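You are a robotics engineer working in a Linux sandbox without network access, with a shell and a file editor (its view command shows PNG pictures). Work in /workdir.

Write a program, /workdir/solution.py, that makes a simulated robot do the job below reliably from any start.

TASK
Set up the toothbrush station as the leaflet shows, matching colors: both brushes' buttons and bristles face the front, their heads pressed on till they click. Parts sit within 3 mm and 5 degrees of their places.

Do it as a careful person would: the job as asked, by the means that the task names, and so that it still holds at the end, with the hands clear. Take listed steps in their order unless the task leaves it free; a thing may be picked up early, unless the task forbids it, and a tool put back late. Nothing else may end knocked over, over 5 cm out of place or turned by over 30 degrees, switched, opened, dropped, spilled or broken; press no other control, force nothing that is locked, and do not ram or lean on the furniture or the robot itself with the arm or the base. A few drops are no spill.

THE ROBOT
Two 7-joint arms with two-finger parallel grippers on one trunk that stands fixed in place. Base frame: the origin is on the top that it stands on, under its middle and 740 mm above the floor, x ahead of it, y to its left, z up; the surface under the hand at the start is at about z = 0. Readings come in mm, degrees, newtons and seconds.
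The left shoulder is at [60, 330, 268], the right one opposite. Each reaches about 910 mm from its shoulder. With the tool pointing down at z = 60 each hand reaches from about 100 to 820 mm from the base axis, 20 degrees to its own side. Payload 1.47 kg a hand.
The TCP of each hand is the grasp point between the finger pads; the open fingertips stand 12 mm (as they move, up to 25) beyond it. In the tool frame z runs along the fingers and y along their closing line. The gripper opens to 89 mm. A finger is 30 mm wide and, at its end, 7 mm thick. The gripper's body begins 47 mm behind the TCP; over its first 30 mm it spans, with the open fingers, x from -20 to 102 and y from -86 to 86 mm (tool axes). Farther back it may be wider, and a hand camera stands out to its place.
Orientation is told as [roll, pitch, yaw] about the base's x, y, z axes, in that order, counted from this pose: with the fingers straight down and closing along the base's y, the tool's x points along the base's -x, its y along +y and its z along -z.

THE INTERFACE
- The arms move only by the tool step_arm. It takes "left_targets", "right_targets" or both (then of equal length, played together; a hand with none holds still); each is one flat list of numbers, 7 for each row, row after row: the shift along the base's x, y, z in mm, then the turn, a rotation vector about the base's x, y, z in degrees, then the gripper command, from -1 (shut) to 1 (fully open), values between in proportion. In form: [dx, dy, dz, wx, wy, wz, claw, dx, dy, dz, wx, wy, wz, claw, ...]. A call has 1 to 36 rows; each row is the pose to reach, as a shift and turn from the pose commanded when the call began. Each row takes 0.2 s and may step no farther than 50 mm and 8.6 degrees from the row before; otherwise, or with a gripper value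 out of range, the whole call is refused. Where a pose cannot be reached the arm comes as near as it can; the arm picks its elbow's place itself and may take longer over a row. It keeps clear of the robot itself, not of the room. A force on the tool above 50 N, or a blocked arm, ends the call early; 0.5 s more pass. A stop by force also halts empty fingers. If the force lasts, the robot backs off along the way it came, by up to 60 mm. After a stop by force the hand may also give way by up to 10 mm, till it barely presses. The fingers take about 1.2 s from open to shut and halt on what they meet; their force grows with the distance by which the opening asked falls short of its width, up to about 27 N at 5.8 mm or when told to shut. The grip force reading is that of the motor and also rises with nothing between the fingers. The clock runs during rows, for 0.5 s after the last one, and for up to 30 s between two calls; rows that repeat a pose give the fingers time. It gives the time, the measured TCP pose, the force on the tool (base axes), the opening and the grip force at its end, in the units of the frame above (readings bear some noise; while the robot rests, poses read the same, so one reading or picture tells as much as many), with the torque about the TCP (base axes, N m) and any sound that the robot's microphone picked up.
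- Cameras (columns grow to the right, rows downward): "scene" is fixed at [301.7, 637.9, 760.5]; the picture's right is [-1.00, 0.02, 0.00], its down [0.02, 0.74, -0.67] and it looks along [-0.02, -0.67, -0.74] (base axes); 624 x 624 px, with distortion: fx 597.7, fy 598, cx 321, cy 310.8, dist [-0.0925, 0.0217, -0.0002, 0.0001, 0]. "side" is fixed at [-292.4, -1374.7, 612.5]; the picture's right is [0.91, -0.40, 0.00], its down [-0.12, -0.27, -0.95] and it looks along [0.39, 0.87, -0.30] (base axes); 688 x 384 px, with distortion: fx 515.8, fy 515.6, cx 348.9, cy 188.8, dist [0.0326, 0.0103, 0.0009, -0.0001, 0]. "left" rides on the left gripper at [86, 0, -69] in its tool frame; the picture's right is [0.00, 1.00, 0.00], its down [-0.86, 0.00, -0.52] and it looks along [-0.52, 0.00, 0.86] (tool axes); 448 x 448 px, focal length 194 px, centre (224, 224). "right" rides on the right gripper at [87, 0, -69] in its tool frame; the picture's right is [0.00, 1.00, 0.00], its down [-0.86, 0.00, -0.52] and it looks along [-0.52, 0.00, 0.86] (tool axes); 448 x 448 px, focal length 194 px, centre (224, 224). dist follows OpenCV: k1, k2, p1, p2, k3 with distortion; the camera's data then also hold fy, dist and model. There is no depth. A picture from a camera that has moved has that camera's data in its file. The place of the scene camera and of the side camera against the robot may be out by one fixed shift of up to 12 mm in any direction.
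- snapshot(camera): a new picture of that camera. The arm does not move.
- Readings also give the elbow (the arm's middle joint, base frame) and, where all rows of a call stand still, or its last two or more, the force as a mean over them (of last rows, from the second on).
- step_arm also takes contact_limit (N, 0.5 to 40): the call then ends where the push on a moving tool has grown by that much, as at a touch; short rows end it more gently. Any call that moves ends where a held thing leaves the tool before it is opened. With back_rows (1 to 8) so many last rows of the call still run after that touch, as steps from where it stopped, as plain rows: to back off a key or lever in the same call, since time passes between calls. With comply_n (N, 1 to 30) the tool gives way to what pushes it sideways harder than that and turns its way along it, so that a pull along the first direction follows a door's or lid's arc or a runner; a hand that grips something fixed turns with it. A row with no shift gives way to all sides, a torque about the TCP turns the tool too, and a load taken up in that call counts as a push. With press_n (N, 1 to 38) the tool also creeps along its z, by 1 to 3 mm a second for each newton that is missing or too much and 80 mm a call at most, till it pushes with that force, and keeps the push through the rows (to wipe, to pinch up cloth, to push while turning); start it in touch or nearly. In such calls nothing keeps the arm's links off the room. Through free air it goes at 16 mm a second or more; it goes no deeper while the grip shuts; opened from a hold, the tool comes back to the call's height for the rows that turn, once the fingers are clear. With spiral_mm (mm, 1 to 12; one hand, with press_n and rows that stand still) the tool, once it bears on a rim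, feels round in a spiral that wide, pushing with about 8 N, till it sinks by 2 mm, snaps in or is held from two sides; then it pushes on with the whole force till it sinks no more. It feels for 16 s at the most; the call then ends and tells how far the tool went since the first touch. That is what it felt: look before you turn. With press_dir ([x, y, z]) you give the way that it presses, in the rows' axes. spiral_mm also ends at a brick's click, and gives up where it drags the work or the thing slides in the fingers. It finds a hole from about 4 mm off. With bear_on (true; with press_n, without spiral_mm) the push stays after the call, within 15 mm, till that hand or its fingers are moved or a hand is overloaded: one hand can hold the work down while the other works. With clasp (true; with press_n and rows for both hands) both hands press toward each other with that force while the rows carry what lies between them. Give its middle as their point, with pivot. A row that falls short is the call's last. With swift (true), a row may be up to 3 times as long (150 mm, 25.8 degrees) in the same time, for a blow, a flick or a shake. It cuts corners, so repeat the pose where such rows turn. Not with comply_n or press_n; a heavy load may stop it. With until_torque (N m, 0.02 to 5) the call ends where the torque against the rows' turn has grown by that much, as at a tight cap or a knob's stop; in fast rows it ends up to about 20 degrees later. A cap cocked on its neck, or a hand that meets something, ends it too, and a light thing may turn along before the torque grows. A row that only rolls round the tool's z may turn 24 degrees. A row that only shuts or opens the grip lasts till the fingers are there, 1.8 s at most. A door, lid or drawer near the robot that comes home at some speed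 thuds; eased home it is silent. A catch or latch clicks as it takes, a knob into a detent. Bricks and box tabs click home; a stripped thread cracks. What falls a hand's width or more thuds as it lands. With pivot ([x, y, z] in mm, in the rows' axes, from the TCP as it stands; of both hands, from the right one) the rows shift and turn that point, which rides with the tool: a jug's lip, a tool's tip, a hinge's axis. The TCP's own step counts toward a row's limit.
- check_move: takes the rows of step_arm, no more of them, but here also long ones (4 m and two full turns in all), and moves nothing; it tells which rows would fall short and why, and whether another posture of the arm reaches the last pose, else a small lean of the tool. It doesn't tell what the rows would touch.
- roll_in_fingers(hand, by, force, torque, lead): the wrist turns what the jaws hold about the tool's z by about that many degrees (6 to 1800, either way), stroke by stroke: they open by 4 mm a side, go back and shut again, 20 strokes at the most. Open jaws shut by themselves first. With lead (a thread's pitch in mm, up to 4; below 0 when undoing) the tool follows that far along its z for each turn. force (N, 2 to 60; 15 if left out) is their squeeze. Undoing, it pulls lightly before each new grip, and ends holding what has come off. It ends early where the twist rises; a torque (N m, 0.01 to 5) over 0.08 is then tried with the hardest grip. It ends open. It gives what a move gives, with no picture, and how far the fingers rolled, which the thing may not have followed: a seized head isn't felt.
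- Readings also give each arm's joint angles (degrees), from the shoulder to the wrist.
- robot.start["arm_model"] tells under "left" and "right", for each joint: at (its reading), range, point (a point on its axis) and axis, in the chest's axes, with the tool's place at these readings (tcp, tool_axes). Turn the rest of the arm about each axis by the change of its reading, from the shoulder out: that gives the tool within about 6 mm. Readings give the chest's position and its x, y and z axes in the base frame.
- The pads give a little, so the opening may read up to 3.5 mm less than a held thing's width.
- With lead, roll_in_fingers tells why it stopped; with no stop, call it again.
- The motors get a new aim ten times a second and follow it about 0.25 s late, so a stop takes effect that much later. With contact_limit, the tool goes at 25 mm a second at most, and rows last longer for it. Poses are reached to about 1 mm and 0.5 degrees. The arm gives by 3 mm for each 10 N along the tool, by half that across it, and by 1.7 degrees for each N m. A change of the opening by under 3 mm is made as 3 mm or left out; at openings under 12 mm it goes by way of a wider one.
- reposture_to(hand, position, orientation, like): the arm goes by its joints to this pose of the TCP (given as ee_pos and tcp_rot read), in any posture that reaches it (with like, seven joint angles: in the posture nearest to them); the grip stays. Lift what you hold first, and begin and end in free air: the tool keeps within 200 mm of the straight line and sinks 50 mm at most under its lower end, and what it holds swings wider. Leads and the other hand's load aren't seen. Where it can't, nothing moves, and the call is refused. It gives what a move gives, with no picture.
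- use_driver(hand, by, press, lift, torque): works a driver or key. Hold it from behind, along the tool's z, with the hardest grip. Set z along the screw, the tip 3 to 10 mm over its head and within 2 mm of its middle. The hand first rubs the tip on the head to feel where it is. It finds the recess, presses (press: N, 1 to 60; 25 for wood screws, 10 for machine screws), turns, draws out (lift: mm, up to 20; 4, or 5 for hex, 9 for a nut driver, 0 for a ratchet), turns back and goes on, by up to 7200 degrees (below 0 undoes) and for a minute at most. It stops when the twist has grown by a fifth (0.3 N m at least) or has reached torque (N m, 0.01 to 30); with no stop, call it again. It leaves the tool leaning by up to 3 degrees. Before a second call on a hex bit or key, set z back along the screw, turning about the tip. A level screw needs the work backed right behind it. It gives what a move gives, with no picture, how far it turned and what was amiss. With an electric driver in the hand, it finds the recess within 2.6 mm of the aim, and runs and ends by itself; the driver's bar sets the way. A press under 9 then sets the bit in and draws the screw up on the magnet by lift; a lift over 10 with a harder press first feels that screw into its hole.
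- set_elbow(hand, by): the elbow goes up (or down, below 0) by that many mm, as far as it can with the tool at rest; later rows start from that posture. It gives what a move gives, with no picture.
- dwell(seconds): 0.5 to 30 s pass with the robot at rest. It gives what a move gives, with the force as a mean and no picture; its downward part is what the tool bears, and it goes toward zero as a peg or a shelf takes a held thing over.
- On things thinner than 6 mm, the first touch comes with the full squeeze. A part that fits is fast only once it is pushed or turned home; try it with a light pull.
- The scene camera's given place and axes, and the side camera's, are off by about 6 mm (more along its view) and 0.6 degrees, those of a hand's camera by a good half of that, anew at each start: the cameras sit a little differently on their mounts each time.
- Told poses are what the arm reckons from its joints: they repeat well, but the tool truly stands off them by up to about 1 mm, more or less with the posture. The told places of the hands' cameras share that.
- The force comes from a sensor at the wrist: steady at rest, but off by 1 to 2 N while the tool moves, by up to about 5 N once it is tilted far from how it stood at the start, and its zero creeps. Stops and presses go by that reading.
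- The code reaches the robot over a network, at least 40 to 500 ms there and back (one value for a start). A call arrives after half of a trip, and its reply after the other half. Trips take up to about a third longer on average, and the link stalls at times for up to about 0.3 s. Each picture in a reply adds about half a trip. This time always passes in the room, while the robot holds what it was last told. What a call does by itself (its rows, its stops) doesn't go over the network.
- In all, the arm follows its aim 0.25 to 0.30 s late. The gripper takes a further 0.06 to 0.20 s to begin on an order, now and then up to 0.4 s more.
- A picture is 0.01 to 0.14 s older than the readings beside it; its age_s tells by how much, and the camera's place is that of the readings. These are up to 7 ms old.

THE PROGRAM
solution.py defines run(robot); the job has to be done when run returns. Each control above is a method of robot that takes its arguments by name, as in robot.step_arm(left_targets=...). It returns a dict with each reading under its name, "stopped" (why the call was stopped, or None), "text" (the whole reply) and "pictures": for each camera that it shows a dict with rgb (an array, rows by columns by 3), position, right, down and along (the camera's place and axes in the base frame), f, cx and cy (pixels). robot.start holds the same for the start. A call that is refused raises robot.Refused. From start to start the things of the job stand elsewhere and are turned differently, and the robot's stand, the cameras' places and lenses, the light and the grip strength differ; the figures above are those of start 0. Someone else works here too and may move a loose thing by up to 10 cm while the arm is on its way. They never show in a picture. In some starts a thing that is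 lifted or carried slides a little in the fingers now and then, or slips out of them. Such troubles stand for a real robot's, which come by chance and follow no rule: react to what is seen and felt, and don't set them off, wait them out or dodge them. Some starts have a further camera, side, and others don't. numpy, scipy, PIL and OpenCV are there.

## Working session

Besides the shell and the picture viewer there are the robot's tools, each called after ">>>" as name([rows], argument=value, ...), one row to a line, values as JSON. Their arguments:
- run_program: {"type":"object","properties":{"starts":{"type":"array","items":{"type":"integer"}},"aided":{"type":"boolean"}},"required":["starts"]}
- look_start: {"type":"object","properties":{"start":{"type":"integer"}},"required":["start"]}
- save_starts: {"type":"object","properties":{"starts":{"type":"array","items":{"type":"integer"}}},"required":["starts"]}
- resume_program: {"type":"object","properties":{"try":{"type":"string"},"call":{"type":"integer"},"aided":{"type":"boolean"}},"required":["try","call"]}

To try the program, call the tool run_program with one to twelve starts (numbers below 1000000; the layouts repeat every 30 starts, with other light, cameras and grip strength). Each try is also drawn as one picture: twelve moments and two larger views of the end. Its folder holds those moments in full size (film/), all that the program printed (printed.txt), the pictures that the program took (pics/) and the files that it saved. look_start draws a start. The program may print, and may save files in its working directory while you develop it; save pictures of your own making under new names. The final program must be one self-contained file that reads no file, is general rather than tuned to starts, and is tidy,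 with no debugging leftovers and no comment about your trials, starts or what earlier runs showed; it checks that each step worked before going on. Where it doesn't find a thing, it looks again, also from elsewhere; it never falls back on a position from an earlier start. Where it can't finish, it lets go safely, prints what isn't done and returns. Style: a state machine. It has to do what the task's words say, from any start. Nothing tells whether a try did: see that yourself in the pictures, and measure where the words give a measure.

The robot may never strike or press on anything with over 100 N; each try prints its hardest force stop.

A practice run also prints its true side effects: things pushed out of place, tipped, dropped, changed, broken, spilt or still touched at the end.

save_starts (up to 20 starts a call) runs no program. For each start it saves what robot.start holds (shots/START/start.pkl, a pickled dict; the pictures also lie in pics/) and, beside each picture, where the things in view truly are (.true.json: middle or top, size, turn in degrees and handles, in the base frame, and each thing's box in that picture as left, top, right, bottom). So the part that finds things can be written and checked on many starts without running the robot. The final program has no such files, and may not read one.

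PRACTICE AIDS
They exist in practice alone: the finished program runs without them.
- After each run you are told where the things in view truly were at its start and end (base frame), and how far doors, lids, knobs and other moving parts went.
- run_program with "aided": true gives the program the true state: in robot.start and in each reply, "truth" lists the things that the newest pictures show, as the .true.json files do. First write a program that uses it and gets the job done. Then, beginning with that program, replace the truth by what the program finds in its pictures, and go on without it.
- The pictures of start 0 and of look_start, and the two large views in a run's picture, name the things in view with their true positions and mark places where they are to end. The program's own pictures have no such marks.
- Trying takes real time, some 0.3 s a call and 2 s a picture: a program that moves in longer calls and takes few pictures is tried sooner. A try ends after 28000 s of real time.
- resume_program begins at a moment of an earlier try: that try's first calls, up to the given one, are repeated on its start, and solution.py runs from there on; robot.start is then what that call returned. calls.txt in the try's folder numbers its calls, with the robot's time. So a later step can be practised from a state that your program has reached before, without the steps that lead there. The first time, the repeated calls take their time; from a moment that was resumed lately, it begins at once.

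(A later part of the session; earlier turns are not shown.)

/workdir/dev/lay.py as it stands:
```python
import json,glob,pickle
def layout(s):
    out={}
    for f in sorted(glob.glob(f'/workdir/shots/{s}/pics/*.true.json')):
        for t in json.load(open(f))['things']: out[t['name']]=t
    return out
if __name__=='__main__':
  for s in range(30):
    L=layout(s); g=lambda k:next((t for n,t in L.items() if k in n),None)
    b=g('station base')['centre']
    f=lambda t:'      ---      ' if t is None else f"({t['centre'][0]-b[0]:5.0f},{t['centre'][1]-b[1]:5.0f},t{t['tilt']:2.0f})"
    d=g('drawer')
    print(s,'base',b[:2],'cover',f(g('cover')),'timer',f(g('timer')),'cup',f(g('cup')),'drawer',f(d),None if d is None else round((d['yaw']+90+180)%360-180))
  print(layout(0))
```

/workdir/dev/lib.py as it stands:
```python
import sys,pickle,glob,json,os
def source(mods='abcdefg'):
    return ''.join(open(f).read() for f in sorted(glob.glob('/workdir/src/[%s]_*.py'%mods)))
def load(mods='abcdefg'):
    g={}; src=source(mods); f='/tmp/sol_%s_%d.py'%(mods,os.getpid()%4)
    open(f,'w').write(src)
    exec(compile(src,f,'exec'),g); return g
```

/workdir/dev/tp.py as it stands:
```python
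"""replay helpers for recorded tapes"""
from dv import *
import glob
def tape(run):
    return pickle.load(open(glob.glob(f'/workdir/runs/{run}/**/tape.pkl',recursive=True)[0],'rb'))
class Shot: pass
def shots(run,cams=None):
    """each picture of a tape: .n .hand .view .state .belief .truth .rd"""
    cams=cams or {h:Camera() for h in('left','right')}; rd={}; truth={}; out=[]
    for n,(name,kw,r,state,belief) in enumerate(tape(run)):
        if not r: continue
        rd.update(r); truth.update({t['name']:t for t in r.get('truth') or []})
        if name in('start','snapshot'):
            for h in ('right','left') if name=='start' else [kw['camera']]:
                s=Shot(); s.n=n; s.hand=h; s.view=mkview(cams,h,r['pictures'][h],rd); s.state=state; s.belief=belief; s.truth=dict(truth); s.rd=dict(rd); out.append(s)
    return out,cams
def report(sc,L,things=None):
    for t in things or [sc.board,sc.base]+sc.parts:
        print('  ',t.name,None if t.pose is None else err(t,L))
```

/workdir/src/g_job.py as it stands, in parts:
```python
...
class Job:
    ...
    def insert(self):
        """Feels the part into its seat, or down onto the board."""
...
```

```bash
cd /workdir; grep -v 'picture' runs/017_start0/printed.txt | cut -c1-250 | sed -n '/CHOOSE.*green head/,$p' | head -n 110
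```

```text
  137   398 CHOOSE    0.1s green head right hold z70 pick [ -0.1   0.2   1.   20.9 207. ] place [ -0.    0.2   0.4  36.6 310.5] open 26.7 rel 24.7 short 0 SEAT
      #56 r rows 14 lim None at [308.2, -230.0, 171.8] [-0.2, 0.2, 1.2] miss [-0.1 -0.1 -0.9] F [0.2, 0.0, 0.2] gap 26.9 elb 357 J7 -109  
      #57 set_elbow {'hand': 'right', 'by': 122.89999999999998}
  143   404 APPROACH  0.1s green head err [ 0.6  0.5 -1.6] yaw 1.3 lean 0.2/0 | base err [ 0.6  0.2 -1. ] yaw -0.6 lean 0.2/0
        fits green head:0.78/103 green head:0.81/104
      #59 r rows 4 lim None at [309.7, -229.7, 119.8] [-0.3, 0.1, 1.2] miss [ 0.1 -0.4 -0.2] F [-0.1, 0.1, 0.2] gap 26.9 elb 493 J7 -127  
      #60 r rows 6 lim 6 at [309.7, -229.6, 97.9] [-0.3, 0.1, 1.2] miss [ 0.1 -0.3  0.4] F [-0.1, 0.1, 0.1] gap 26.9 elb 502 J7 -126  
      #61 r rows 1 lim None at [309.7, -229.6, 97.9] [-0.3, 0.0, 1.2] miss [ 0.1 -0.3  0.4] F [-0.1, 0.1, 0.0] gap 11.1 elb 501 J7 -126  
  149   410 GRASP     0.0s green head err [ 0.7  0.2 -1.6] yaw 1.3 lean 0.1/0 | base err [ 0.6  0.2 -1. ] yaw -0.6 lean 0.2/0
      #62 r rows 12 lim None at [352.2, -109.5, 174.4] [0.1, 0.3, 0.3] miss [0.4 0.2 0.1] F [0.1, -0.2, 0.1] gap 11.1 elb 545 J7 -124  
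  152   414 CARRY     0.0s 
  152   415 ALIGN     0.2s green head err [ 1.1 -0.  -2.2] yaw 1.7 lean 0.5/0 | base err [ 0.6  0.2 -1. ] yaw -0.6 lean 0.2/0 | in hand [ 0.1 -0.8  0.5] [-0.3 -0.5 -0.4]
        fits base:0.78/1263 green head:0.87/175 green head:0.79/181 green head:0.76/191
      #64 r rows 13 lim 6 at [352.0, -109.1, 131.5] [-0.4, 0.7, 0.3] miss [ 0.2 -0.2  4.1] F [0.5, 1.1, 0.3] gap 11.1 elb 553 J7 -126 stopped in row 13 (right hand): the force on the tool changed by as much as was asked; the 
  156   421 INSERT    0.0s green head err [ 0.6 -0.1 -2.1] yaw 1.7 lean 0.2/1 | base err [ 0.6  0.2 -1. ] yaw -0.6 lean 0.2/0 | out -0.9
      #65 r rows 1 lim None at [351.9, -109.1, 131.4] [-0.4, 0.7, 0.3] miss [ 0.  -0.2 -0.1] F [-0.2, 0.2, -0.2] gap 24.8 elb 553 J7 -126  
      #66 r rows 5 lim None at [352.6, -107.9, 203.8] [-0.4, 0.7, 0.3] miss [-0.1  0.5  0.3] F [0.2, 0.0, 0.0] gap 24.8 elb 542 J7 -123  
  160   425 RELEASE   0.0s 
  160   426 VERIFY    0.2s green head err [ 1.1  0.3 -1.3] yaw 0.4 lean 0.2/0 | base err [ 0.6  0.2 -1. ] yaw -0.6 lean 0.2/0 | off [-0.1  0.1  0.4  0. ] placed True
        fits base:0.83/1111 green head:0.72/78 green head:0.73/78
  160   427 CHOOSE    0.2s yellow head right hold z70 pick [  0.3  10.   -1.8  26.5 181.6] place [ -0.1  10.2   0.4  29.7 337.9] open 26.7 rel 15.2 short 8.5 SEAT
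      #69 r rows 10 lim None at [244.5, -230.4, 171.0] [-0.2, 9.9, -2.0] miss [ 0.   0.  -0.2] F [0.1, -0.1, 0.1] gap 24.8 elb 450 J7 -122  
  164   430 APPROACH  0.1s yellow head err [ 1.2  0.6 -1.5] yaw 4.0 lean 0.1/0 | base err [ 0.6  0.2 -1. ] yaw -0.6 lean 0.2/0
        fits yellow head:0.70/65 yellow head:0.81/66
      #71 r rows 5 lim None at [237.5, -228.8, 119.0] [0.2, 9.9, 4.0] miss [-0.1 -0.1 -0.7] F [-0.1, -0.1, -0.1] gap 24.8 elb 456 J7 -126  
      #72 r rows 6 lim 6 at [233.7, -229.5, 97.1] [-0.3, 10.1, 3.9] miss [ 0.  -0.5 -0.2] F [-0.1, -0.1, 0.3] gap 24.8 elb 464 J7 -126  
      #73 r rows 1 lim None at [233.5, -229.1, 97.4] [-0.3, 10.0, 3.9] miss [-0.2 -0.1  0.1] F [0.0, 0.1, -0.2] gap 11.1 elb 464 J7 -125  
  170   437 GRASP     0.0s yellow head err [ 1.2  0.4 -1.2] yaw 4.0 lean 0.1/0 | base err [ 0.6  0.2 -1. ] yaw -0.6 lean 0.2/0
      #74 r rows 17 lim None at [355.0, -134.0, 173.1] [-0.4, 10.4, 0.5] miss [-0.3 -0.3 -0.3] F [-0.2, 0.0, 0.0] gap 11.1 elb 543 J7 -132  
  175   442 CARRY     0.1s 
  175   444 ALIGN     0.2s yellow head err [ 1.3  0.1 -2.8] yaw 1.6 lean 0.4/0 | base err [ 0.6  0.2 -1. ] yaw -0.6 lean 0.2/0 | in hand [-0.1 -0.6  0.1] [-0.3 -0.1  0.9]
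        fits base:0.73/1130 yellow head:0.82/164 yellow head:0.68/141 yellow head:0.44/69
      #76 r rows 10 lim 6 at [355.7, -133.2, 139.7] [0.0, 10.0, 1.1] miss [ 0.6 -0.2 -0.5] F [-0.2, -0.3, 0.0] gap 11.1 elb 548 J7 -135  
  178   447 INSERT    0.0s yellow head err [ 1.4  0.2 -2.2] yaw 1.2 lean 0.2/0 | base err [ 0.6  0.2 -1. ] yaw -0.6 lean 0.2/0 | out 8.0
      #77 r rows 1 lim None at [355.7, -133.1, 139.8] [0.0, 10.0, 1.1] miss [ 0.6 -0.1 -0.4] F [-0.1, -0.1, 0.2] gap 15.1 elb 548 J7 -135  
      #78 r rows 5 lim None at [367.8, -132.5, 211.2] [0.0, 10.0, 1.1] miss [-0.1  0.   0.2] F [-0.2, -0.1, -0.1] gap 15.1 elb 542 J7 -133  
  181   451 RELEASE   0.0s 
  181   452 VERIFY    0.2s yellow head err [ 1.1  0.6 -1.3] yaw 2.9 lean 0.3/0 | base err [ 0.6  0.2 -1. ] yaw -0.6 lean 0.2/0 | off [-0.1  0.8  0.1 10.4] placed False
        fits base:0.75/1021 yellow head:0.78/88 yellow head:0.74/88
  181   457 CHOOSE    2.8s yellow head right hold z16 pick [  9.9  -0.4 -94.2 121.7 255.4] place [   9.7   -2.6 -105.    89.1  234.5] open 30 rel 28 short 0 ASIDE
      #81 r rows 18 lim None at [350.8, -155.5, 187.3] [-0.5, 9.9, -94.3] miss [-0.2  0.1  0.2] F [-0.1, -0.2, 0.0] gap 30.0 elb 537 J7 -46  
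  190   462 APPROACH  0.1s yellow head err [ 0.7  0.9 -1.2] yaw -5.1 lean 0.2/0 | base err [ 0.6  0.2 -1. ] yaw -0.6 lean 0.2/0
        fits yellow head:0.82/100 yellow head:0.80/103
      #83 r rows 3 lim None at [348.6, -149.3, 153.0] [-0.5, 9.9, -101.9] miss [0.1 0.1 0.3] F [-0.3, -0.2, 0.0] gap 30.0 elb 544 J7 -39  
      #84 r rows 20 lim 6 at [351.1, -136.4, 76.4] [-0.1, 9.9, -102.3] miss [ 0.1 -0.1 -0.3] F [-0.2, -0.2, -0.1] gap 30.0 elb 561 J7 -45  
      #85 r rows 1 lim None at [351.5, -136.2, 76.8] [-0.1, 9.9, -102.3] miss [0.5 0.1 0.1] F [-0.2, 0.1, -0.2] gap 13.7 elb 561 J7 -45  
  199   470 GRASP     0.0s yellow head err [ 1.3  1.  -0.8] yaw -5.1 lean 0.2/0 | base err [ 0.6  0.2 -1. ] yaw -0.6 lean 0.2/0
      #86 r rows 19 lim None at [368.8, -373.6, 68.0] [0.3, 10.0, -105.0] miss [-0.1 -0.2 -0.1] F [-0.2, -0.4, 0.0] gap 13.7 elb 525 J7 -64  
  204   478 CARRY     0.1s 
  204   480 ALIGN     0.1s yellow head err [ 0.5  0.3 -1.7] yaw -3.1 lean 0.4/0 | base err [ 0.6  0.2 -1. ] yaw -0.6 lean 0.2/0 | in hand [-0.2 -0.  -0.3] [ 0.2 -0.  -1.9]
        fits base:0.00/0 yellow head:0.52/205 yellow head:0.44/245 yellow head:0.41/83
      #88 r rows 9 lim 6 at [369.1, -373.6, 43.1] [0.0, 10.0, -107.2] miss [ 0.1 -0.6  5. ] F [-1.9, -0.8, 4.4] gap 13.7 elb 535 J7 -64 stopped in row 9 (right hand): the force on the tool changed by as much as was asked; the  
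  207   486 INSERT    0.0s yellow head err [ 0.9  0.3 -1.5] yaw -3.3 lean 0.1/0 | base err [ 0.6  0.2 -1. ] yaw -0.6 lean 0.2/0 | out -0.0
      #89 r rows 1 lim None at [369.0, -373.7, 43.2] [0.0, 10.0, -107.2] miss [-0.  -0.7  0.1] F [-0.1, 0.3, 0.0] gap 27.5 elb 535 J7 -64  
      #90 r rows 5 lim None at [365.6, -385.2, 113.3] [0.1, 10.0, -107.2] miss [ 0.1 -0.2 -0.7] F [-0.2, -0.3, -0.1] gap 27.5 elb 508 J7 -62  
  211   493 RELEASE   0.0s 
  211   494 VERIFY    0.1s yellow head err [ 0.9  0.2 -1.5] yaw 1.1 lean 0.1/0 | base err [ 0.6  0.2 -1. ] yaw -0.6 lean 0.2/0 | off [-33.3 237.7   0.2   2.7] placed False
        fits base:0.00/0 yellow head:0.88/189 yellow head:0.92/177
  211   495 CHOOSE    0.2s yellow head right hold z70 pick [ -0.1   0.    3.1 -10.5 249.1] place [ -0.    0.2   0.4  33.4 297.7] open 26.7 rel 15.2 short 8.5 SEAT
      #93 r rows 23 lim None at [370.0, -370.3, 173.1] [-0.1, 0.3, 2.9] miss [ 0.   0.2 -0.5] F [0.0, -0.1, -0.1] gap 27.5 elb 425 J7 -146  
  218   501 APPROACH  0.1s yellow head err [ 1.   0.4 -1.4] yaw 1.9 lean 0.3/0 | base err [ 0.6  0.2 -1. ] yaw -0.6 lean 0.2/0
        fits yellow head:0.90/102 yellow head:0.88/102
      #95 r rows 4 lim None at [370.4, -370.7, 121.0] [-0.1, 0.3, 3.7] miss [ 0.3 -0.5 -0.2] F [-0.2, -0.2, 0.2] gap 27.5 elb 425 J7 -145  
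      #96 r rows 6 lim 6 at [370.5, -370.2, 98.4] [-0.1, 0.3, 3.7] miss [ 0.4  0.1 -0.3] F [0.0, 0.1, 0.2] gap 27.5 elb 425 J7 -144  
      #97 r rows 1 lim None at [370.5, -370.2, 98.4] [-0.1, 0.3, 4.2] miss [ 0.4  0.1 -0.3] F [-0.2, -0.2, 0.0] gap 11.1 elb 424 J7 -145  
  224   506 GRASP     0.0s yellow head err [ 0.9  0.4 -1.4] yaw 2.4 lean 0.3/0 | base err [ 0.6  0.2 -1. ] yaw -0.6 lean 0.2/0
      #98 r rows 20 lim None at [351.9, -133.4, 173.4] [0.1, 0.3, 0.2] miss [-0.4  0.4 -0.2] F [-0.1, -0.2, -0.2] gap 11.1 elb 531 J7 -122  
  229   513 CARRY     0.1s 
  229   514 ALIGN     0.2s yellow head err [-0.  -0.2 -1. ] yaw 0.1 lean 0.4/0 | base err [ 0.6  0.2 -1. ] yaw -0.6 lean 0.2/0 | in hand [ 1.  -1.1  0.3] [-0.3 -0.5  2.1]
        fits base:0.78/1163 yellow head:0.89/206 yellow head:0.77/188 yellow head:0.86/192
      #100 r rows 10 lim 6 at [353.2, -132.7, 140.9] [-0.5, 0.8, 2.5] miss [ 0.3 -0.2  0.2] F [-0.2, -0.1, 0.0] gap 11.1 elb 537 J7 -124  
  233   518 INSERT    0.0s yellow head err [-0.1 -0.2 -1.5] yaw -0.6 lean 0.4/1 | base err [ 0.6  0.2 -1. ] yaw -0.6 lean 0.2/0 | out 8.7
      #101 r rows 1 lim None at [353.2, -132.8, 140.8] [-0.4, 0.8, 2.5] miss [ 0.3 -0.3  0.1] F [-0.2, -0.3, 0.0] gap 14.7 elb 537 J7 -124  
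      #102 r rows 5 lim None at [354.4, -132.3, 212.4] [-0.4, 0.8, 2.5] miss [ 0.6 -0.1 -0.3] F [-0.1, 0.1, -0.2] gap 14.7 elb 526 J7 -124  
  237   522 RELEASE   0.0s 
  237   523 VERIFY    0.2s yellow head err [ 0.6  0.3 -1.2] yaw 1.9 lean 0.2/0 | base err [ 0.6  0.2 -1. ] yaw -0.6 lean 0.2/0 | off [-0.   0.4  0.   8.4] placed False
        fits base:0.78/1013 yellow head:0.78/86 yellow head:0.75/88
      #104 check right hand would fall short: row 5, 6, 7, 8, 9, 10, 11, 12, 13 (row 5: joint 2, 7 at its end (1 is at the shoulder); short by 4.0 mm and 91.0 degrees; another posture of the arm reaches the last pose)
  237   529 CHOOSE    1.9s yellow head right hold z16 pick [ 29.8  -3.  -96.2 109.3 210.8] place [  29.    -7.4 -104.6  119.3  193.9] open 30 rel 18.5 short 8.5 SEAT
      #106 r rows 20 lim None at [345.2, -195.9, 166.8] [-0.3, 29.8, -96.1] miss [ 0.  -0.1 -0.1] F [-0.4, -0.3, 0.1] gap 30.0 elb 486 J7 -62  
  245   535 APPROACH  0.1s yellow head err [ 0.7 -0.1 -1.2] yaw -0.9 lean 0.2/0 | base err [ 0.6  0.2 -1. ] yaw -0.6 lean 0.2/0
        fits yellow head:0.80/68 yellow head:0.80/66
      #108 r rows 3 lim None at [344.7, -178.4, 136.5] [-0.4, 29.8, -99.1] miss [-0.2  0.2 -0.1] F [-0.1, -0.1, -0.1] gap 30.0 elb 503 J7 -60  
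      #109 r rows 18 lim 6 at [350.7, -143.3, 74.4] [-0.4, 29.8, -99.1] miss [ 0.5 -0.  -0.1] F [-0.3, -0.2, 0.0] gap 30.0 elb 528 J7 -64  
      #110 r rows 1 lim None at [350.7, -143.4, 74.4] [-0.4, 29.8, -99.1] miss [ 0.5 -0.1 -0.1] F [-0.2, -0.3, 0.1] gap 13.7 elb 529 J7 -64  
  253   542 GRASP     0.0s yellow head err [ 1.2 -0.3 -1.2] yaw -0.9 lean 0.2/0 | base err [ 0.6  0.2 -1. ] yaw -0.6 lean 0.2/0
      #111 r rows 6 lim 6 at [349.3, -142.6, 83.4] [-0.1, 29.8, -104.6] miss [0.1 0.3 0.5] F [0.1, -0.1, -0.1] gap 13.7 elb 494 J7 -24  
  256   547 INSERT    0.0s yellow head err [ 0.7  0.5 -1.2] yaw -0.5 lean 0.1/0 | base err [ 0.6  0.2 -1. ] yaw -0.6 lean 0.2/0 | out 9.0
      #112 r rows 1 lim None at [349.2, -142.7, 83.3] [-0.1, 29.7, -104.6] miss [-0.   0.2  0.4] F [-0.1, -0.2, -0.1] gap 18.9 elb 494 J7 -24  
      #113 r rows 5 lim None at [340.5, -177.8, 144.9] [-0.1, 29.8, -104.6] miss [ 0.  -0.1 -0.4] F [-0.1, -0.1, -0.1] gap 18.9 elb 431 J7 -30  
  260   552 RELEASE   0.0s 
      FORGET yellow head
  260   553 VERIFY    0.2s yellow head MISSING | base err [ 0.6  0.2 -1. ] yaw -0.6 lean 0.2/0
        fits base:0.77/1183 yellow head:0.47/52 yellow head:0.38/60
  260   553 CHOOSE    0.0s 
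      #115 r rows 18 lim None at [311.8, -133.4, 225.3] [-0.1, 0.0, -20.0] miss [0.2 0.1 0.3] F [-0.1, -0.1, -0.3] gap 18.9 elb 464 J7 -84  thud
      #117 r rows 15 lim None at [352.4, -93.3, 224.9] [-0.1, 0.1, -90.0] miss [ 0.8  0.2 -0.1] F [-0.1, -0.1, -0.4] gap 18.9 elb 534 J7 -28  
      #119 r rows 16 lim None at [391.5, -133.3, 225.1] [0.0, -0.1, -170.1] miss [-0.1  0.2  0.1] F [0.0, -0.3, -0.1] gap 18.9 elb 551 J7 37  
  274   570 FIND      0.9s 
        board err [-0.6 -0.  -7.5] yaw -0.1 lean 0.1/0
        base err [ 0.6  0.2 -1. ] yaw -0.6 lean 0.2/0
        drawer err [ 1.5 -0.1 -0.7] yaw -0.2 lean 2.1/0
        sand timer err [ 0.6 -0.3 -1.4] lean 0.2/0
        green head err [ 1.1  0.3 -1.3] yaw 0.4 lean 0.2/0
        yellow head err [0.  1.7 0. ] yaw -94.8 lean 91.2/91
        cover err [-0.7 -0.5 -1.8] lean 0.3/0
        cup err [ 0.7  0.7 -1.1] lean 0.1/0
        pink handle err [ 0.3  0.5 -0.8] yaw -0.6 lean 0.2/0
        blue handle err [ 0.7  0.4 -1. ] yaw -1.2 lean 0.2/0
        blue head err [-1.3 -0.4 -2.2] yaw -0.8 lean 0.2/0
```

```bash
cd /workdir; cat dev/build.py; python - <<'E'
import sys; sys.path.insert(0,'dev')
from tp import *
T=tape('017_start9')
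for n in (186,187,188,189,190):
    print(n,T[n][2]['text'][:700].replace('\n',' | '),'\n')
print(T[0][2]['truth'][:3])
E
```

```text
import sys; from lib import *
src=source()
if sys.argv[1:]!=['final']: src+=open('/workdir/dev/rec.py').read()
open('/workdir/solution.py','w').write(src); print(len(src.splitlines()),'lines')
186 time_s: 354.3 | left_ee_pos: [330.0, 469.9, 380.1] | left_tcp_rot: [0.2, 0.0, 50.0] | left_contact_force: [-0.2, 0.3, -0.1] | left_wrist_torque: [-0.05, -0.05, -0.01] | left_finger_gap: 38.4 | left_finger_force: 0.1 | left_joint angles: [14.1, -38.2, -26.4, 120.7, -16.1, 94.3, -138.5] | left_elbow: [-74.1, 387.8, 527.0] | right_ee_pos: [381.1, 101.5, 271.5] | right_tcp_rot: [0.4, 0.1, -2.3] | right_contact_force: [0.1, -0.3, -1.3] | right_wrist_torque: [0.01, -0.01, 0.01] | right_finger_gap: 11.1 | right_finger_force: 25.3 | right_joint angles: [48.2, 11.7, 5.6, 95.4, -0.9, 72.7, -123.7] | right_elbow: [130.0, -244.0, 543.9] | right joints allow a turn about the tool's z of: [300.0, -50.0] | chest position: [-0.1, -0.1, 268.1] 

187 time_s: 355.7 | left_ee_pos: [329.9, 469.9, 380.2] | left_tcp_rot: [0.2, 0.0, 50.0] | left_contact_force: [-0.3, 0.4, -0.1] | left_wrist_torque: [-0.05, -0.06, -0.01] | left_finger_gap: 38.4 | left_finger_force: 0.1 | left_joint angles: [14.1, -38.2, -26.4, 120.7, -16.1, 94.3, -138.5] | left_elbow: [-74.1, 387.8, 527.0] | right_ee_pos: [381.6, 102.2, 265.8] | right_tcp_rot: [0.7, -0.3, -2.3] | right_contact_force: [-1.0, -1.6, 11.4] | right_wrist_torque: [-0.09, -0.03, 0.02] | right_finger_gap: 11.1 | right_finger_force: 24.9 | right_joint angles: [48.1, 11.6, 5.8, 96.6, -1.0, 71.1, -123.6] | right_elbow: [130.2, -244.9, 545.1] | right joints allow a turn about the tool's z of: [300.0, -50.0] | chest position: [-0.1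, -0.1, 268 

188 time_s: 357.1 | left_ee_pos: [329.9, 469.9, 380.3] | left_tcp_rot: [0.2, 0.0, 50.0] | left_contact_force: [0.0, 0.3, 0.1] | left_wrist_torque: [-0.05, -0.02, -0.01] | left_finger_gap: 38.4 | left_finger_force: 0.1 | left_joint angles: [14.1, -38.2, -26.4, 120.7, -16.1, 94.3, -138.5] | left_elbow: [-74.1, 387.8, 527.0] | right_ee_pos: [382.9, 103.2, 261.1] | right_tcp_rot: [1.0, -0.5, -2.3] | right_contact_force: [-1.3, -2.4, 21.0] | right_wrist_torque: [-0.25, 0.08, 0.02] | right_finger_gap: 11.1 | right_finger_force: 25.4 | right_joint angles: [48.0, 11.7, 5.9, 97.3, -1.1, 69.9, -123.6] | right_elbow: [130.0, -244.0, 543.9] | right joints allow a turn about the tool's z of: [300.0, -50.0] | chest position: [-0.2, -0.1, 268.1] 

189 time_s: 358.5 | left_ee_pos: [330.0, 469.9, 380.2] | left_tcp_rot: [0.2, 0.0, 50.0] | left_contact_force: [-0.1, 0.4, 0.0] | left_mean force: [-0.22, 0.34, -0.12] | left_wrist_torque: [-0.07, -0.04, 0.0] | left_finger_gap: 38.4 | left_finger_force: 0.1 | left_joint angles: [14.1, -38.2, -26.4, 120.7, -16.1, 94.3, -138.5] | left_elbow: [-74.1, 387.8, 527.0] | right_ee_pos: [383.0, 102.8, 261.2] | right_tcp_rot: [0.8, -0.4, -2.4] | right_contact_force: [-0.1, 0.0, 0.2] | right_mean force: [-0.23, -0.08, 0.44] | right_wrist_torque: [-0.01, -0.04, 0.02] | right_finger_gap: 25.2 | right_finger_force: 0.1 | right_joint angles: [47.9, 11.8, 6.0, 97.0, -1.2, 70.3, -123.6] | right_elbow: [130.9, -243.9, 544.1] | right joints allow a turn 

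190 time_s: 360.1 | left_ee_pos: [330.0, 469.9, 380.1] | left_tcp_rot: [0.2, 0.0, 50.0] | left_contact_force: [-0.1, 0.3, 0.0] | left_wrist_torque: [-0.06, -0.04, -0.01] | left_finger_gap: 38.4 | left_finger_force: 0.2 | left_joint angles: [14.1, -38.1, -26.4, 120.7, -16.1, 94.3, -138.5] | left_elbow: [-74.1, 387.8, 527.0] | right_ee_pos: [380.4, 100.3, 317.1] | right_tcp_rot: [0.2, -0.1, -2.3] | right_contact_force: [0.0, 0.2, 0.0] | right_wrist_torque: [-0.03, -0.03, 0.0] | right_finger_gap: 25.2 | right_finger_force: 0.2 | right_joint angles: [47.5, 11.3, 6.6, 88.5, -1.3, 80.1, -123.5] | right_elbow: [129.0, -246.0, 545.0] | right joints allow a turn about the tool's z of: [300.0, -50.0] | chest position: [-0.1, -0.1, 268.1] | ch 

[{'name': 'blue toothbrush handle', 'centre': [428.0, 340.0, 91.0], 'size': [28.0, 28.0, 165.0], 'yaw': -70.0, 'tilt': 0, 'foot_top_z': [8.0, 173.0]}, {'name': 'pink toothbrush handle', 'centre': [428.0, 260.0, 91.0], 'size': [28.0, 28.0, 165.0], 'yaw': -115.0, 'tilt': 0, 'foot_top_z': [8.0, 173.0]}, {'name': 'green brush head', 'centre': [356.0, -130.0, 48.0], 'size': [14.0, 18.0, 78.0], 'yaw': -90.0, 'tilt': 0, 'foot_top_z': [9.0, 87.0]}]
```

```bash
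cd /workdir/dev; OMP_NUM_THREADS=1 python show.py 017_start9 181 185 210 x2 && cp /tmp/m.png /tmp/m1.png; cat dv.py; cat mock.py | head -220
```

```text
"""dev helpers: views from saved data, overlays, truth poses"""
import sys,time,pickle,json; sys.path.insert(0,'/workdir/dev')
from lib import *
from lay import layout
G=load(); globals().update(G)
def tool_of(rd,h):
    r=rd[h+'_tcp_rot']; return tool_pose(rd[h+'_ee_pos'],r[2],r[1],r[0])
def mkview(cams,h,pic,rd):
    return View(cams[h],pic,tool_of(rd,h),[(gripper(int(round(rd[k+'_finger_gap']))),tool_of(rd,k)) for k in('left','right')])
def start_views(s,cams):
    st=pickle.load(open(f'/workdir/shots/{s}/start.pkl','rb'))
    return [mkview(cams,h,st['pictures'][h],st) for h in('left','right')]
TN={'board':'toothbrush board','base':'toothbrush station base','drawer':'drip drawer','sand timer':'sand timer','cover':'brush head cover','cup':'upturned gargle cup','blue handle':'blue toothbrush handle','pink handle':'pink toothbrush handle',**{c+' head':c+' brush head' for c in('green','yellow','blue','pink')}}
def err(th,L,p=None):
    t=L.get(TN[th.name]); p=th.pose if p is None else p
    if t is None: return None
    c=apply(p,th.middle); dy=nearest_turn(lean_and_yaw(p)[1]-t['yaw']-90) if th.faced else 0
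    return np.r_[c-t['centre'],dy,lean(p)-t.get('tilt',0)]
def overlay(v,things,show=None,s=2,crop=None,hands=False,reach=1.5):
    im=cv2.resize(v.rgb[...,::-1].astype(np.uint8),None,fx=s,fy=s,interpolation=cv2.INTER_CUBIC)
    def dot(u,c): cv2.circle(im,tuple(np.round(((u+.5)*s-.5)*4).astype(int)),3,c,-1,cv2.LINE_AA,2)
    for th in (show or things):
        e=find_edges(v,th,things,reach)
        if e is None: continue
        for u,m,c,st in zip(v.pixels(e.points),e.miss,e.clear,e.step): dot(u,(255,200,0) if c<.4 else (0,255,0) if abs(m-v.sway[3]*st)<.9 else (0,0,255))
    if hands:
        for sol,pl in v.hands:
            for so in sol:
                loc=apply(inverse(v.pose)@pl,so.rings)
                if (loc[...,2]>10).all():
                    u=((v.pixels(loc)+.5)*s-.5).astype(np.int32); cv2.polylines(im,[np.ascontiguousarray(q) for q in list(u)+list(u.transpose(1,0,2))],True,(0,255,255),1)
    if crop is not None: im=im[crop[1]*s:crop[3]*s,crop[0]*s:crop[2]*s]
    return np.ascontiguousarray(im[::-1,::-1])
def sheet(ims,cols=3,out='/tmp/m.png'):
    ims=list(ims)
    while len(ims)%cols: ims.append(np.zeros_like(ims[0]))
    cv2.imwrite(out,np.vstack([np.hstack(ims[i:i+cols]) for i in range(0,len(ims),cols)]))
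np.set_printoptions(precision=1,suppress=True,linewidth=200)
def true_things(L):
    board=make_board(); base=make_base(); parts=make_parts(base); out=[]
    for th in [board,base]+parts:
        t=L.get(TN[th.name])
        if t is None or (t.get('tilt',0)>3 and th.name!='drawer'): continue
        R=spin(Z,t['yaw']+90); th.pose=pose(np.array(t['centre'])-apply(R,th.middle))@R
        if th is board: th.pose[2,3]=8
        out.append(th)
    return out
"""offline stand-in for the robot: python mock.py START [flags m,s,d,b] [seed]"""
from dv import *
import copy
class Refused(Exception): pass
CAP={'drawer':1.7,'sand timer':1.1,'cover':3,'cup':2,'head':2.1,'handle':2}
PLAY={'drawer':1.6,'sand timer':.9,'cover':2.7,'cup':1,'head':.8,'handle':1.2}
def kind(t): return t.name if t.name in CAP else t.name.split()[-1]
MT=np.eye(4); MT[:3,:3]=np.array([[0,1,0],[-.857,0,-.515],[-.515,0,.857]]).T; MT[:3,:3]=Rotation.from_matrix(MT[:3,:3]).as_matrix(); MT[:3,3]=(86,0,-69)
uu,vv=np.meshgrid(np.arange(448),np.arange(448)); RAYS=unit(np.stack([(uu-223.5)/194,(vv-223.5)/194,np.ones_like(uu,float)],-1))
def rgb_of(m):
    l,a,b=PALETTE[MATERIALS.index(m)] if m not in('hidden','lit') else (-1.8,.13,.13) if m=='hidden' else (.5,.135,.08); a+=-.15; b+=-.19; g=np.log(150)+l-(a+b)/3
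    return np.exp([g+a,g,g+b])-10
class Mock:
    Refused=Refused
    def __init__(s,start,flags='',seed=0,verbose=False):
        s.rng=np.random.default_rng(start*100+seed); s.flags=flags; s.v=verbose; s.t=0; s.pics=0; s.log=[]; s.ncalls=0; s.spent=0; s.order=[]
        st=pickle.load(open(f'/workdir/shots/{start}/start.pkl','rb')); s.st=st; L=layout(start)
        s.W=Scene(); W=s.W
        for th in [W.board,W.base]+W.parts:
            t=L[TN[th.name]]; R=spin(Z,t['yaw']+90); tilt=t.get('tilt',0)
            if tilt>3: R=(spin(Y,-tilt) if tilt<45 else spin(Z,s.rng.uniform(0,360))@spin(Y,90))@R
            th.pose=pose(np.array(t['centre'])-apply(R,th.middle))@R
            if th is W.board: th.pose[2,3]=8
            elif tilt<=3: th.pose[2,3]=8.6
            elif tilt>45: th.pose[2,3]+=-apply(th.pose,th.corners)[:,2].min()
            else: th.pose[2,3]+=.3-apply(th.pose,th.corners)[:,2].min()
        W.walls=make_walls(W.board); s.P=Planner(W,[],None)
        s.cmd={h:tool_of(st,h) for h in('left','right')}; s.at=dict(s.cmd); s.gap={h:88.8 for h in s.cmd}; s.held={h:None for h in s.cmd}
        s.mount={h:pose(s.rng.normal(0,1,3)*(2,2,5),s.rng.normal(0,.3,3)) for h in s.cmd}
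        s.arm={h:Arm(None,st,h,1 if h=='left' else -1) for h in s.cmd}; s.moved=set(); s.fate={}
        s.start=s.readings(); s.start['arm_model']=st['arm_model']; s.start['pictures']={h:s.render(h) for h in s.cmd}
    def note(s,*a):
        m=' '.join(map(str,a))
        if not s.log or s.log[-1]!=m:
            s.log.append(m)
            if s.v: print('      MOCK',m)
    def readings(s,**k):
        r=dict(stopped=None,text='',time_s=s.t); r['chest position']=[0,0,268]
        for h,p in s.at.items():
            r[h+'_ee_pos']=list(np.round(p[:3,3],1)); r[h+'_tcp_rot']=list(np.round(Rotation.from_matrix((p@DOWN)[:3,:3]).as_euler('xyz',degrees=True),1))
            r[h+'_finger_gap']=s.gap[h]; r[h+'_joint angles']=[0]*6+[s.arm[h].posture(p)[2]-180]; r[h+'_elbow']=[0,0,500]; r[h+'_contact_force']=[0,0,0]
        r.update(k); return r
    def render(s,h):
        told=s.at[h]@MT; eye=pose(s.rng.normal(0,.3,3))@told@s.mount[h]
        img=np.ones((448,448,3))*rgb_of('table'); dep=np.full((448,448),np.inf); items=[]
        for k in s.at: items+=[(so,s.at[k]) for so in gripper(round(s.gap[k]))[:-1]]
        for t in s.W.known(): items+=[(so,t.pose) for so in t.solids]
        items.sort(key=lambda x:x[0].material in('glass','lid'))
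        for so,pl in items:
            loc=inverse(pl)@eye; c=apply(inverse(loc),so.corners)
            if (c[:,2]<5).all(): continue
            if (c[:,2]>5).all():
                u=223.5+194*c[:,:2]/c[:,2:]; lo=np.clip(np.floor(u.min(0)).astype(int),0,448); hi=np.clip(np.ceil(u.max(0)).astype(int)+1,0,448)
            else: lo,hi=(0,0),(448,448)
            sl=(slice(lo[1],hi[1]),slice(lo[0],hi[0])); r=RAYS[sl]
            if not r.size: continue
            rays=r.reshape(-1,3)@loc[:3,:3].T; d=so.hit(loc[:3,3],rays); ok=d<dep[sl].ravel()
            if not ok.any(): continue
            pts=loc[:3,3]+rays[ok]*d[ok,None]; n=so.normals[(pts@so.normals.T-so.offsets).argmax(1)]@pl[:3,:3].T
            col=(rgb_of(so.material)+10)*(.66+.34*(n@unit(np.array([-.3,.2,1]))))[:,None]-10; ok=ok.reshape(r.shape[:2])
            if so.material=='glass': col=.3*img[sl][ok]+.7*col
            img[sl][ok]=col; dep[sl][ok]=d.reshape(ok.shape)[ok]
        img=cv2.GaussianBlur(img,(0,0),.8)+s.rng.normal(0,1.5,img.shape)
        return dict(rgb=np.clip(img,0,255).astype(np.uint8),position=told[:3,3],right=told[:3,0],down=told[:3,1],along=told[:3,2],f=194,cx=224,cy=224)
    def snapshot(s,camera):
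        t0=time.process_time(); s.pics+=1; s.t+=.4; r=dict(pictures={camera:s.render(camera)}); s.spent+=time.process_time()-t0; return r
    def rows(s,kw):
        h='left' if 'left_targets' in kw else 'right'; a=np.array(kw[h+'_targets']).reshape(-1,7)
        if not 1<=len(a)<=36: s.note('REFUSED rows',len(a)); raise Refused()
        out=[]
        for r in a:
            p=pose(turn=r[3:6])@s.cmd[h]; p[:3,3]=s.cmd[h][:3,3]+r[:3]; out.append(p)
        return h,a,out
    def ok(s,h,p): return 138<s.arm[h].posture(p)[3]<645
    def check_move(s,**kw):
        h,a,rows=s.rows(kw); s.t+=.3
        bad=[i+1 for i,p in enumerate(rows) if not s.ok(h,p)]
        return dict(text='every row is in reach' if not bad else 'hand would fall short: row %d'%bad[0])
    def set_elbow(s,**k): return s.readings()
    def contact(s,h,tool,limit):
        W=s.W; part=s.held[h] and s.held[h][0]; skip=[part]
        if part:
            pl=tool@s.held[h][1]; off=W.offset(part,pl); k=kind(part)
            if k=='drawer':
                loc=inverse(raised(W.seat_pose(part),1.8))@pl; tip=apply(loc,(72.4,0,0)); off=off._replace(beside=max(abs(tip[1]),abs(tip[2])))
            if off.beside<9 and off.short<part.seat.hover and off.lean<12:
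                skip+=[W.base,part.seat.on]+([p for p in W.parts if p.placed and kind(p)=='head'] if k=='cover' else [])
                if off.short<part.seat.length:
                    if off.beside>CAP[k] and not s.inside: return 'rim %s %.1f'%(part.name,off.beside)
                    s.inside=True
                    if part.clicks and not part.clicked and off.short<12:
                        if (limit or 50)<12: return 'friction'
                        if off.short<2: part.clicked=True; s.heard='snap'
                    if off.short<0: return 'seat'
                else: s.inside=False
            else:
                pts=apply(pl,part.corners); low=pts[pts[:,2].argmin()]
                if low[2]<W.floor(low)-.6: return 'floor'
            for o in W.known(W.board,*skip):
                if np.linalg.norm(o.centre-apply(pl,part.middle))<250:
                    c=apply(inverse(pl)@o.pose,o.cloud()); c=c[((c>part.low)&(c<part.high)).all(1)]
                    if len(c) and min(so.room(c).min() for so in part.solids)<-.8: return 'held %s hits %s'%(part.name,o.name)
        sh=bare_hand(round(s.gap[h]))
        for o in W.known(W.board,part):
            if np.linalg.norm(o.centre-tool[:3,3])<330 and sh.clearance([tool],apply(o.pose,o.cloud()),enough=-99)<-.3: return 'hand hits '+o.name
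        if sh.clearance([tool],np.zeros((0,3)),W.walls,-99)<-.3: return 'hand hits wall'
    inside=False
    def drop(s,part,far):
        W=s.W; c=part.centre
        for k in range(300):
            R=spin(Z,s.rng.uniform(0,360))@spin(Y,0 if kind(part)=='drawer' else 90)@spin(Z,s.rng.choice([90,180,270]) if part.faced else 0)
            q=c+s.rng.normal(0,far+k/3,3); part.pose=pose(q-apply(R,part.middle))@R; part.pose[2,3]+=8-apply(part.pose,part.corners)[:,2].min()
            if s.free(part): return
    def free(s,part,room=6):
        W=s.W
        if (abs(apply(inverse(W.board.pose),part.centre)[:2])>BOARD_HALF-20).any(): return False
        return Shape(0,part,SAME,hand=False).clearance([part.pose],s.P.cloud(W.known(part)))>room
    def fingers(s,h,want):
        W=s.W; tool=s.at[h]
        if s.held[h]:
            if want>s.gap[h]:
                part=s.held[h][0]; s.held[h]=None; s.gap[h]=want; off=W.offset(part,part.pose)
                if s.inside:
                    S=W.seat_pose(part); loc=inverse(S)@part.pose; lat=loc[:3,3]+off.short*part.seat.way; lat*=min(1,PLAY[kind(part)]/max(np.linalg.norm(lat),1e-6))
                    if kind(part)=='drawer': part.pose=S@pose((-max(0,off.short),lat[1],0))
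                    else: part.pose=S@pose(lat+Z*(12 if part.clicks and not part.clicked else 0),Z*lean_and_yaw(loc)[1])
                    part.placed=True; s.order.append(part.name)
                else:
                    low=apply(part.pose,part.corners)[:,2].min()-W.floor(part.centre)
                    if low<5 and lean(part.pose)<8: part.pose=upright(part.pose); part.pose[2,3]=W.floor(part.centre)+.5; s.note('set down',part.name)
                    elif low<5 and lean(part.pose)>70: part.pose[2,3]-=low; s.note('laid down',part.name)
                    else: s.note('DROPPED by release',part.name,low); s.drop(part,20)
                s.inside=False
            return
        if want<s.gap[h]:
            tip=tip_reach(max(want,20))
            for p in W.parts:
                c=apply(inverse(tool)@p.pose,np.vstack([p.cloud()]+[so.points for so in p.solids])); c=c[(abs(c[:,0])<15)&(abs(c[:,1])<s.gap[h]/2+1)&(c[:,2]<tip)&(c[:,2]>tip-38)]
                if len(c)>3 and np.ptp(c[:,1])>want:
                    rel=inverse(tool)@p.pose
                    if kind(p) in('head','drawer') and abs(rel[1,1])>.9 and np.ptp(c[:,1])<20 and (kind(p)=='drawer' or apply(inverse(rel),c)[:,2].min()>50):
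                        m=c.mean(0); rel=pose(m)@pose(turn=np.degrees(np.cross(rel[:3,1],Y*np.sign(rel[1,1]))))@pose(-m)@rel; w=10.7 if kind(p)=='head' else 16
                        rel=pose(-Y*apply(rel,p.holds[0].at)[1])@rel
                    else: w=np.ptp(c[:,1]); rel=pose(-Y*(c[:,1].max()+c[:,1].min())/2)@rel
                    s.held[h]=[p,rel]; s.gap[h]=w; p.pose=tool@rel; s.inside=p.placed; p.placed=False; s.grab=tool[:3,3].copy(); s.grabpt=c.mean(0)
                    s.fate=dict(slide='s' in s.flags and s.rng.random()<.4,drop='d' in s.flags and s.rng.random()<.2,at=s.rng.uniform(40,200)); return
        s.gap[h]=want
    def disturb(s,h):
        W=s.W; tool=s.at[h]
        if s.held[h]:
            part,rel=s.held[h]
            if np.linalg.norm(tool[:3,3]-s.grab)>s.fate['at']:
                if s.fate.pop('slide',0):
                    d=inverse(tool)[:3,:3]@(-Z*s.rng.uniform(2,6)); d[1]=0; d[0]+=s.rng.normal(0,1.5); a=s.rng.normal(0,3)
                    s.held[h][1]=pose(s.grabpt+d,Y*a)@pose(-s.grabpt)@rel; s.note('slide',part.name,d,round(a,1))
                if s.fate.pop('drop',0):
                    s.held[h]=None; s.gap[h]=0; s.drop(part,25); s.note('slip',part.name,part.centre); return True
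        elif 'm' in s.flags and s.pics>=8:
            part=next((p for p in W.parts if not p.placed),None)
            if part and part not in s.moved and np.linalg.norm(part.centre-tool[:3,3])<s.rng.uniform(130,220):
                s.moved.add(part)
                if s.rng.random()<.4:
                    th=W.base if 'b' in s.flags and s.rng.random()<.4 else part; p0=th.pose
                    for k in range(60):
                        a=s.rng.uniform(0,6.3); th.pose=pose(s.rng.uniform(20,100)*np.array([np.cos(a),np.sin(a),0]))@p0@spin(Z,s.rng.normal(0,25 if th is part else 4))
                        if th is W.base:
                            if Shape(0,th,SAME,hand=False).clearance([th.pose],s.P.cloud([p for p in W.parts if not p.placed]))>15 and abs(th.centre[0]-W.board.centre[0]-20)<40: W.carry_along(p0); s.note('moved base',th.centre); break
                        elif lean(p0)<1 and s.free(part,12): s.note('moved',part.name,part.centre); break
                    else: th.pose=p0
    def step_arm(s,contact_limit=None,**kw):
        t0=time.process_time(); r=s._step(contact_limit,kw); s.spent+=time.process_time()-t0; return r
    def _step(s,limit,kw):
        h,a,rows=s.rows(kw); s.ncalls+=1; s.heard=None; stop=None; s.t+=.8
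        d=np.diff(np.vstack([np.zeros(6),a[:,:6]]),axis=0)
        if np.linalg.norm(d[:,:3],axis=1).max()>50 or max(angle_between(p,q) for p,q in zip([s.cmd[h]]+rows,rows))>8.6 or abs(a[:,6]).max()>1: s.note('REFUSED step'); raise Refused()
        want=(a[0,6]+1)*44.4
        if abs(want-s.gap[h])>1 and not(s.held[h] and want<s.gap[h]): s.fingers(h,want); s.t+=.5
        noise=pose(s.rng.normal(0,.33,3)) if abs(d).max()>.01 else s.at[h]@inverse(s.cmd[h])
        for row in rows:
            p0=s.cmd[h]; dist=distance(p0,row); s.t+=max(.2,dist/25 if limit else 0)
            if not s.ok(h,row): s.note('FELL SHORT',row[:3,3]); break
            w0,w1=s.arm[h].posture(p0)[2],s.arm[h].posture(row)[2]
            if abs(w0-w1)>180: s.note('WINDING',round(w0),round(w1))
            n=int(max(dist,2*angle_between(p0,row))/(.7 if limit else 12))+1
            for i in range(n):
                p=blend(p0,row,(i+1)/n); c=s.contact(h,noise@p,limit) if dist>.01 else None
                if c and limit and not s.contact(h,s.at[h],limit): stop=c; break
                if c and not limit and c not in('seat','friction'): s.note('COLLISION',c)
                s.cmd[h]=p; s.at[h]=noise@p
                if s.held[h]: s.held[h][0].pose=s.at[h]@s.held[h][1]
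            if stop:
                if stop not in('seat','friction','floor'): s.note('touch',stop)
                break
            if s.disturb(h): stop='the held thing left'; break
        k=dict(stopped=stop)
        if s.heard: k['heard']=s.heard
        return s.readings(**k)
    def verdict(s):
        W=s.W; bad=[]
        for p in W.parts:
            o=W.offset(p,p.pose)
            if max(abs(o.short),o.beside)>3 or max(o.lean,o.spun)>5 or p.clicks and not p.clicked: bad.append((p.name,np.array(o)))
        return bad
def trace(job,mock=None,verbose=True):
    def wrap(name):
        f=getattr(job,name)
        def g():
            t0=time.process_time(); sp=mock.spent
            try: return f()
            finally:
                p=job.plan; dt=time.process_time()-t0-(mock.spent-sp); x=''
                if name=='choose' and p:
                    t=p.part.pose@p.grip if p.part.pose is not None else SAME; e=p.goal.pose@spin(Z,p.spin)@p.grip
                    x=f'{p.part.name} {p.arm.name} hold z{p.hold.at[2]} pick {np.r_[p.arm.posture(t)[0][:2],p.arm.posture(t)[1:]]} place {np.r_[p.arm.posture(e)[0][:2],p.arm.posture(e)[1:]]} open {p.opening} rel {p.release} short {p.short} {"SEAT" if p.goal.length else "ASIDE"}'
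                if name in('survey','find'):
                    x=' '.join(f'{a.name}:{"--" if a.pose is None else np.round(np.linalg.norm(a.centre-b.centre),1)}' for a,b in zip([job.scene.base]+job.scene.parts,[mock.W.base]+mock.W.parts))
                if verbose: print(f'{mock.t:5.0f} {name:9s} {dt:4.1f}s',x)
        g.__name__=name; return g
    for n in 'find_station survey find choose approach grasp carry align replan put_down insert back_off press release verify lose recover give_up inspect finish'.split(): setattr(job,n,wrap(n))
if __name__=='__main__':
```

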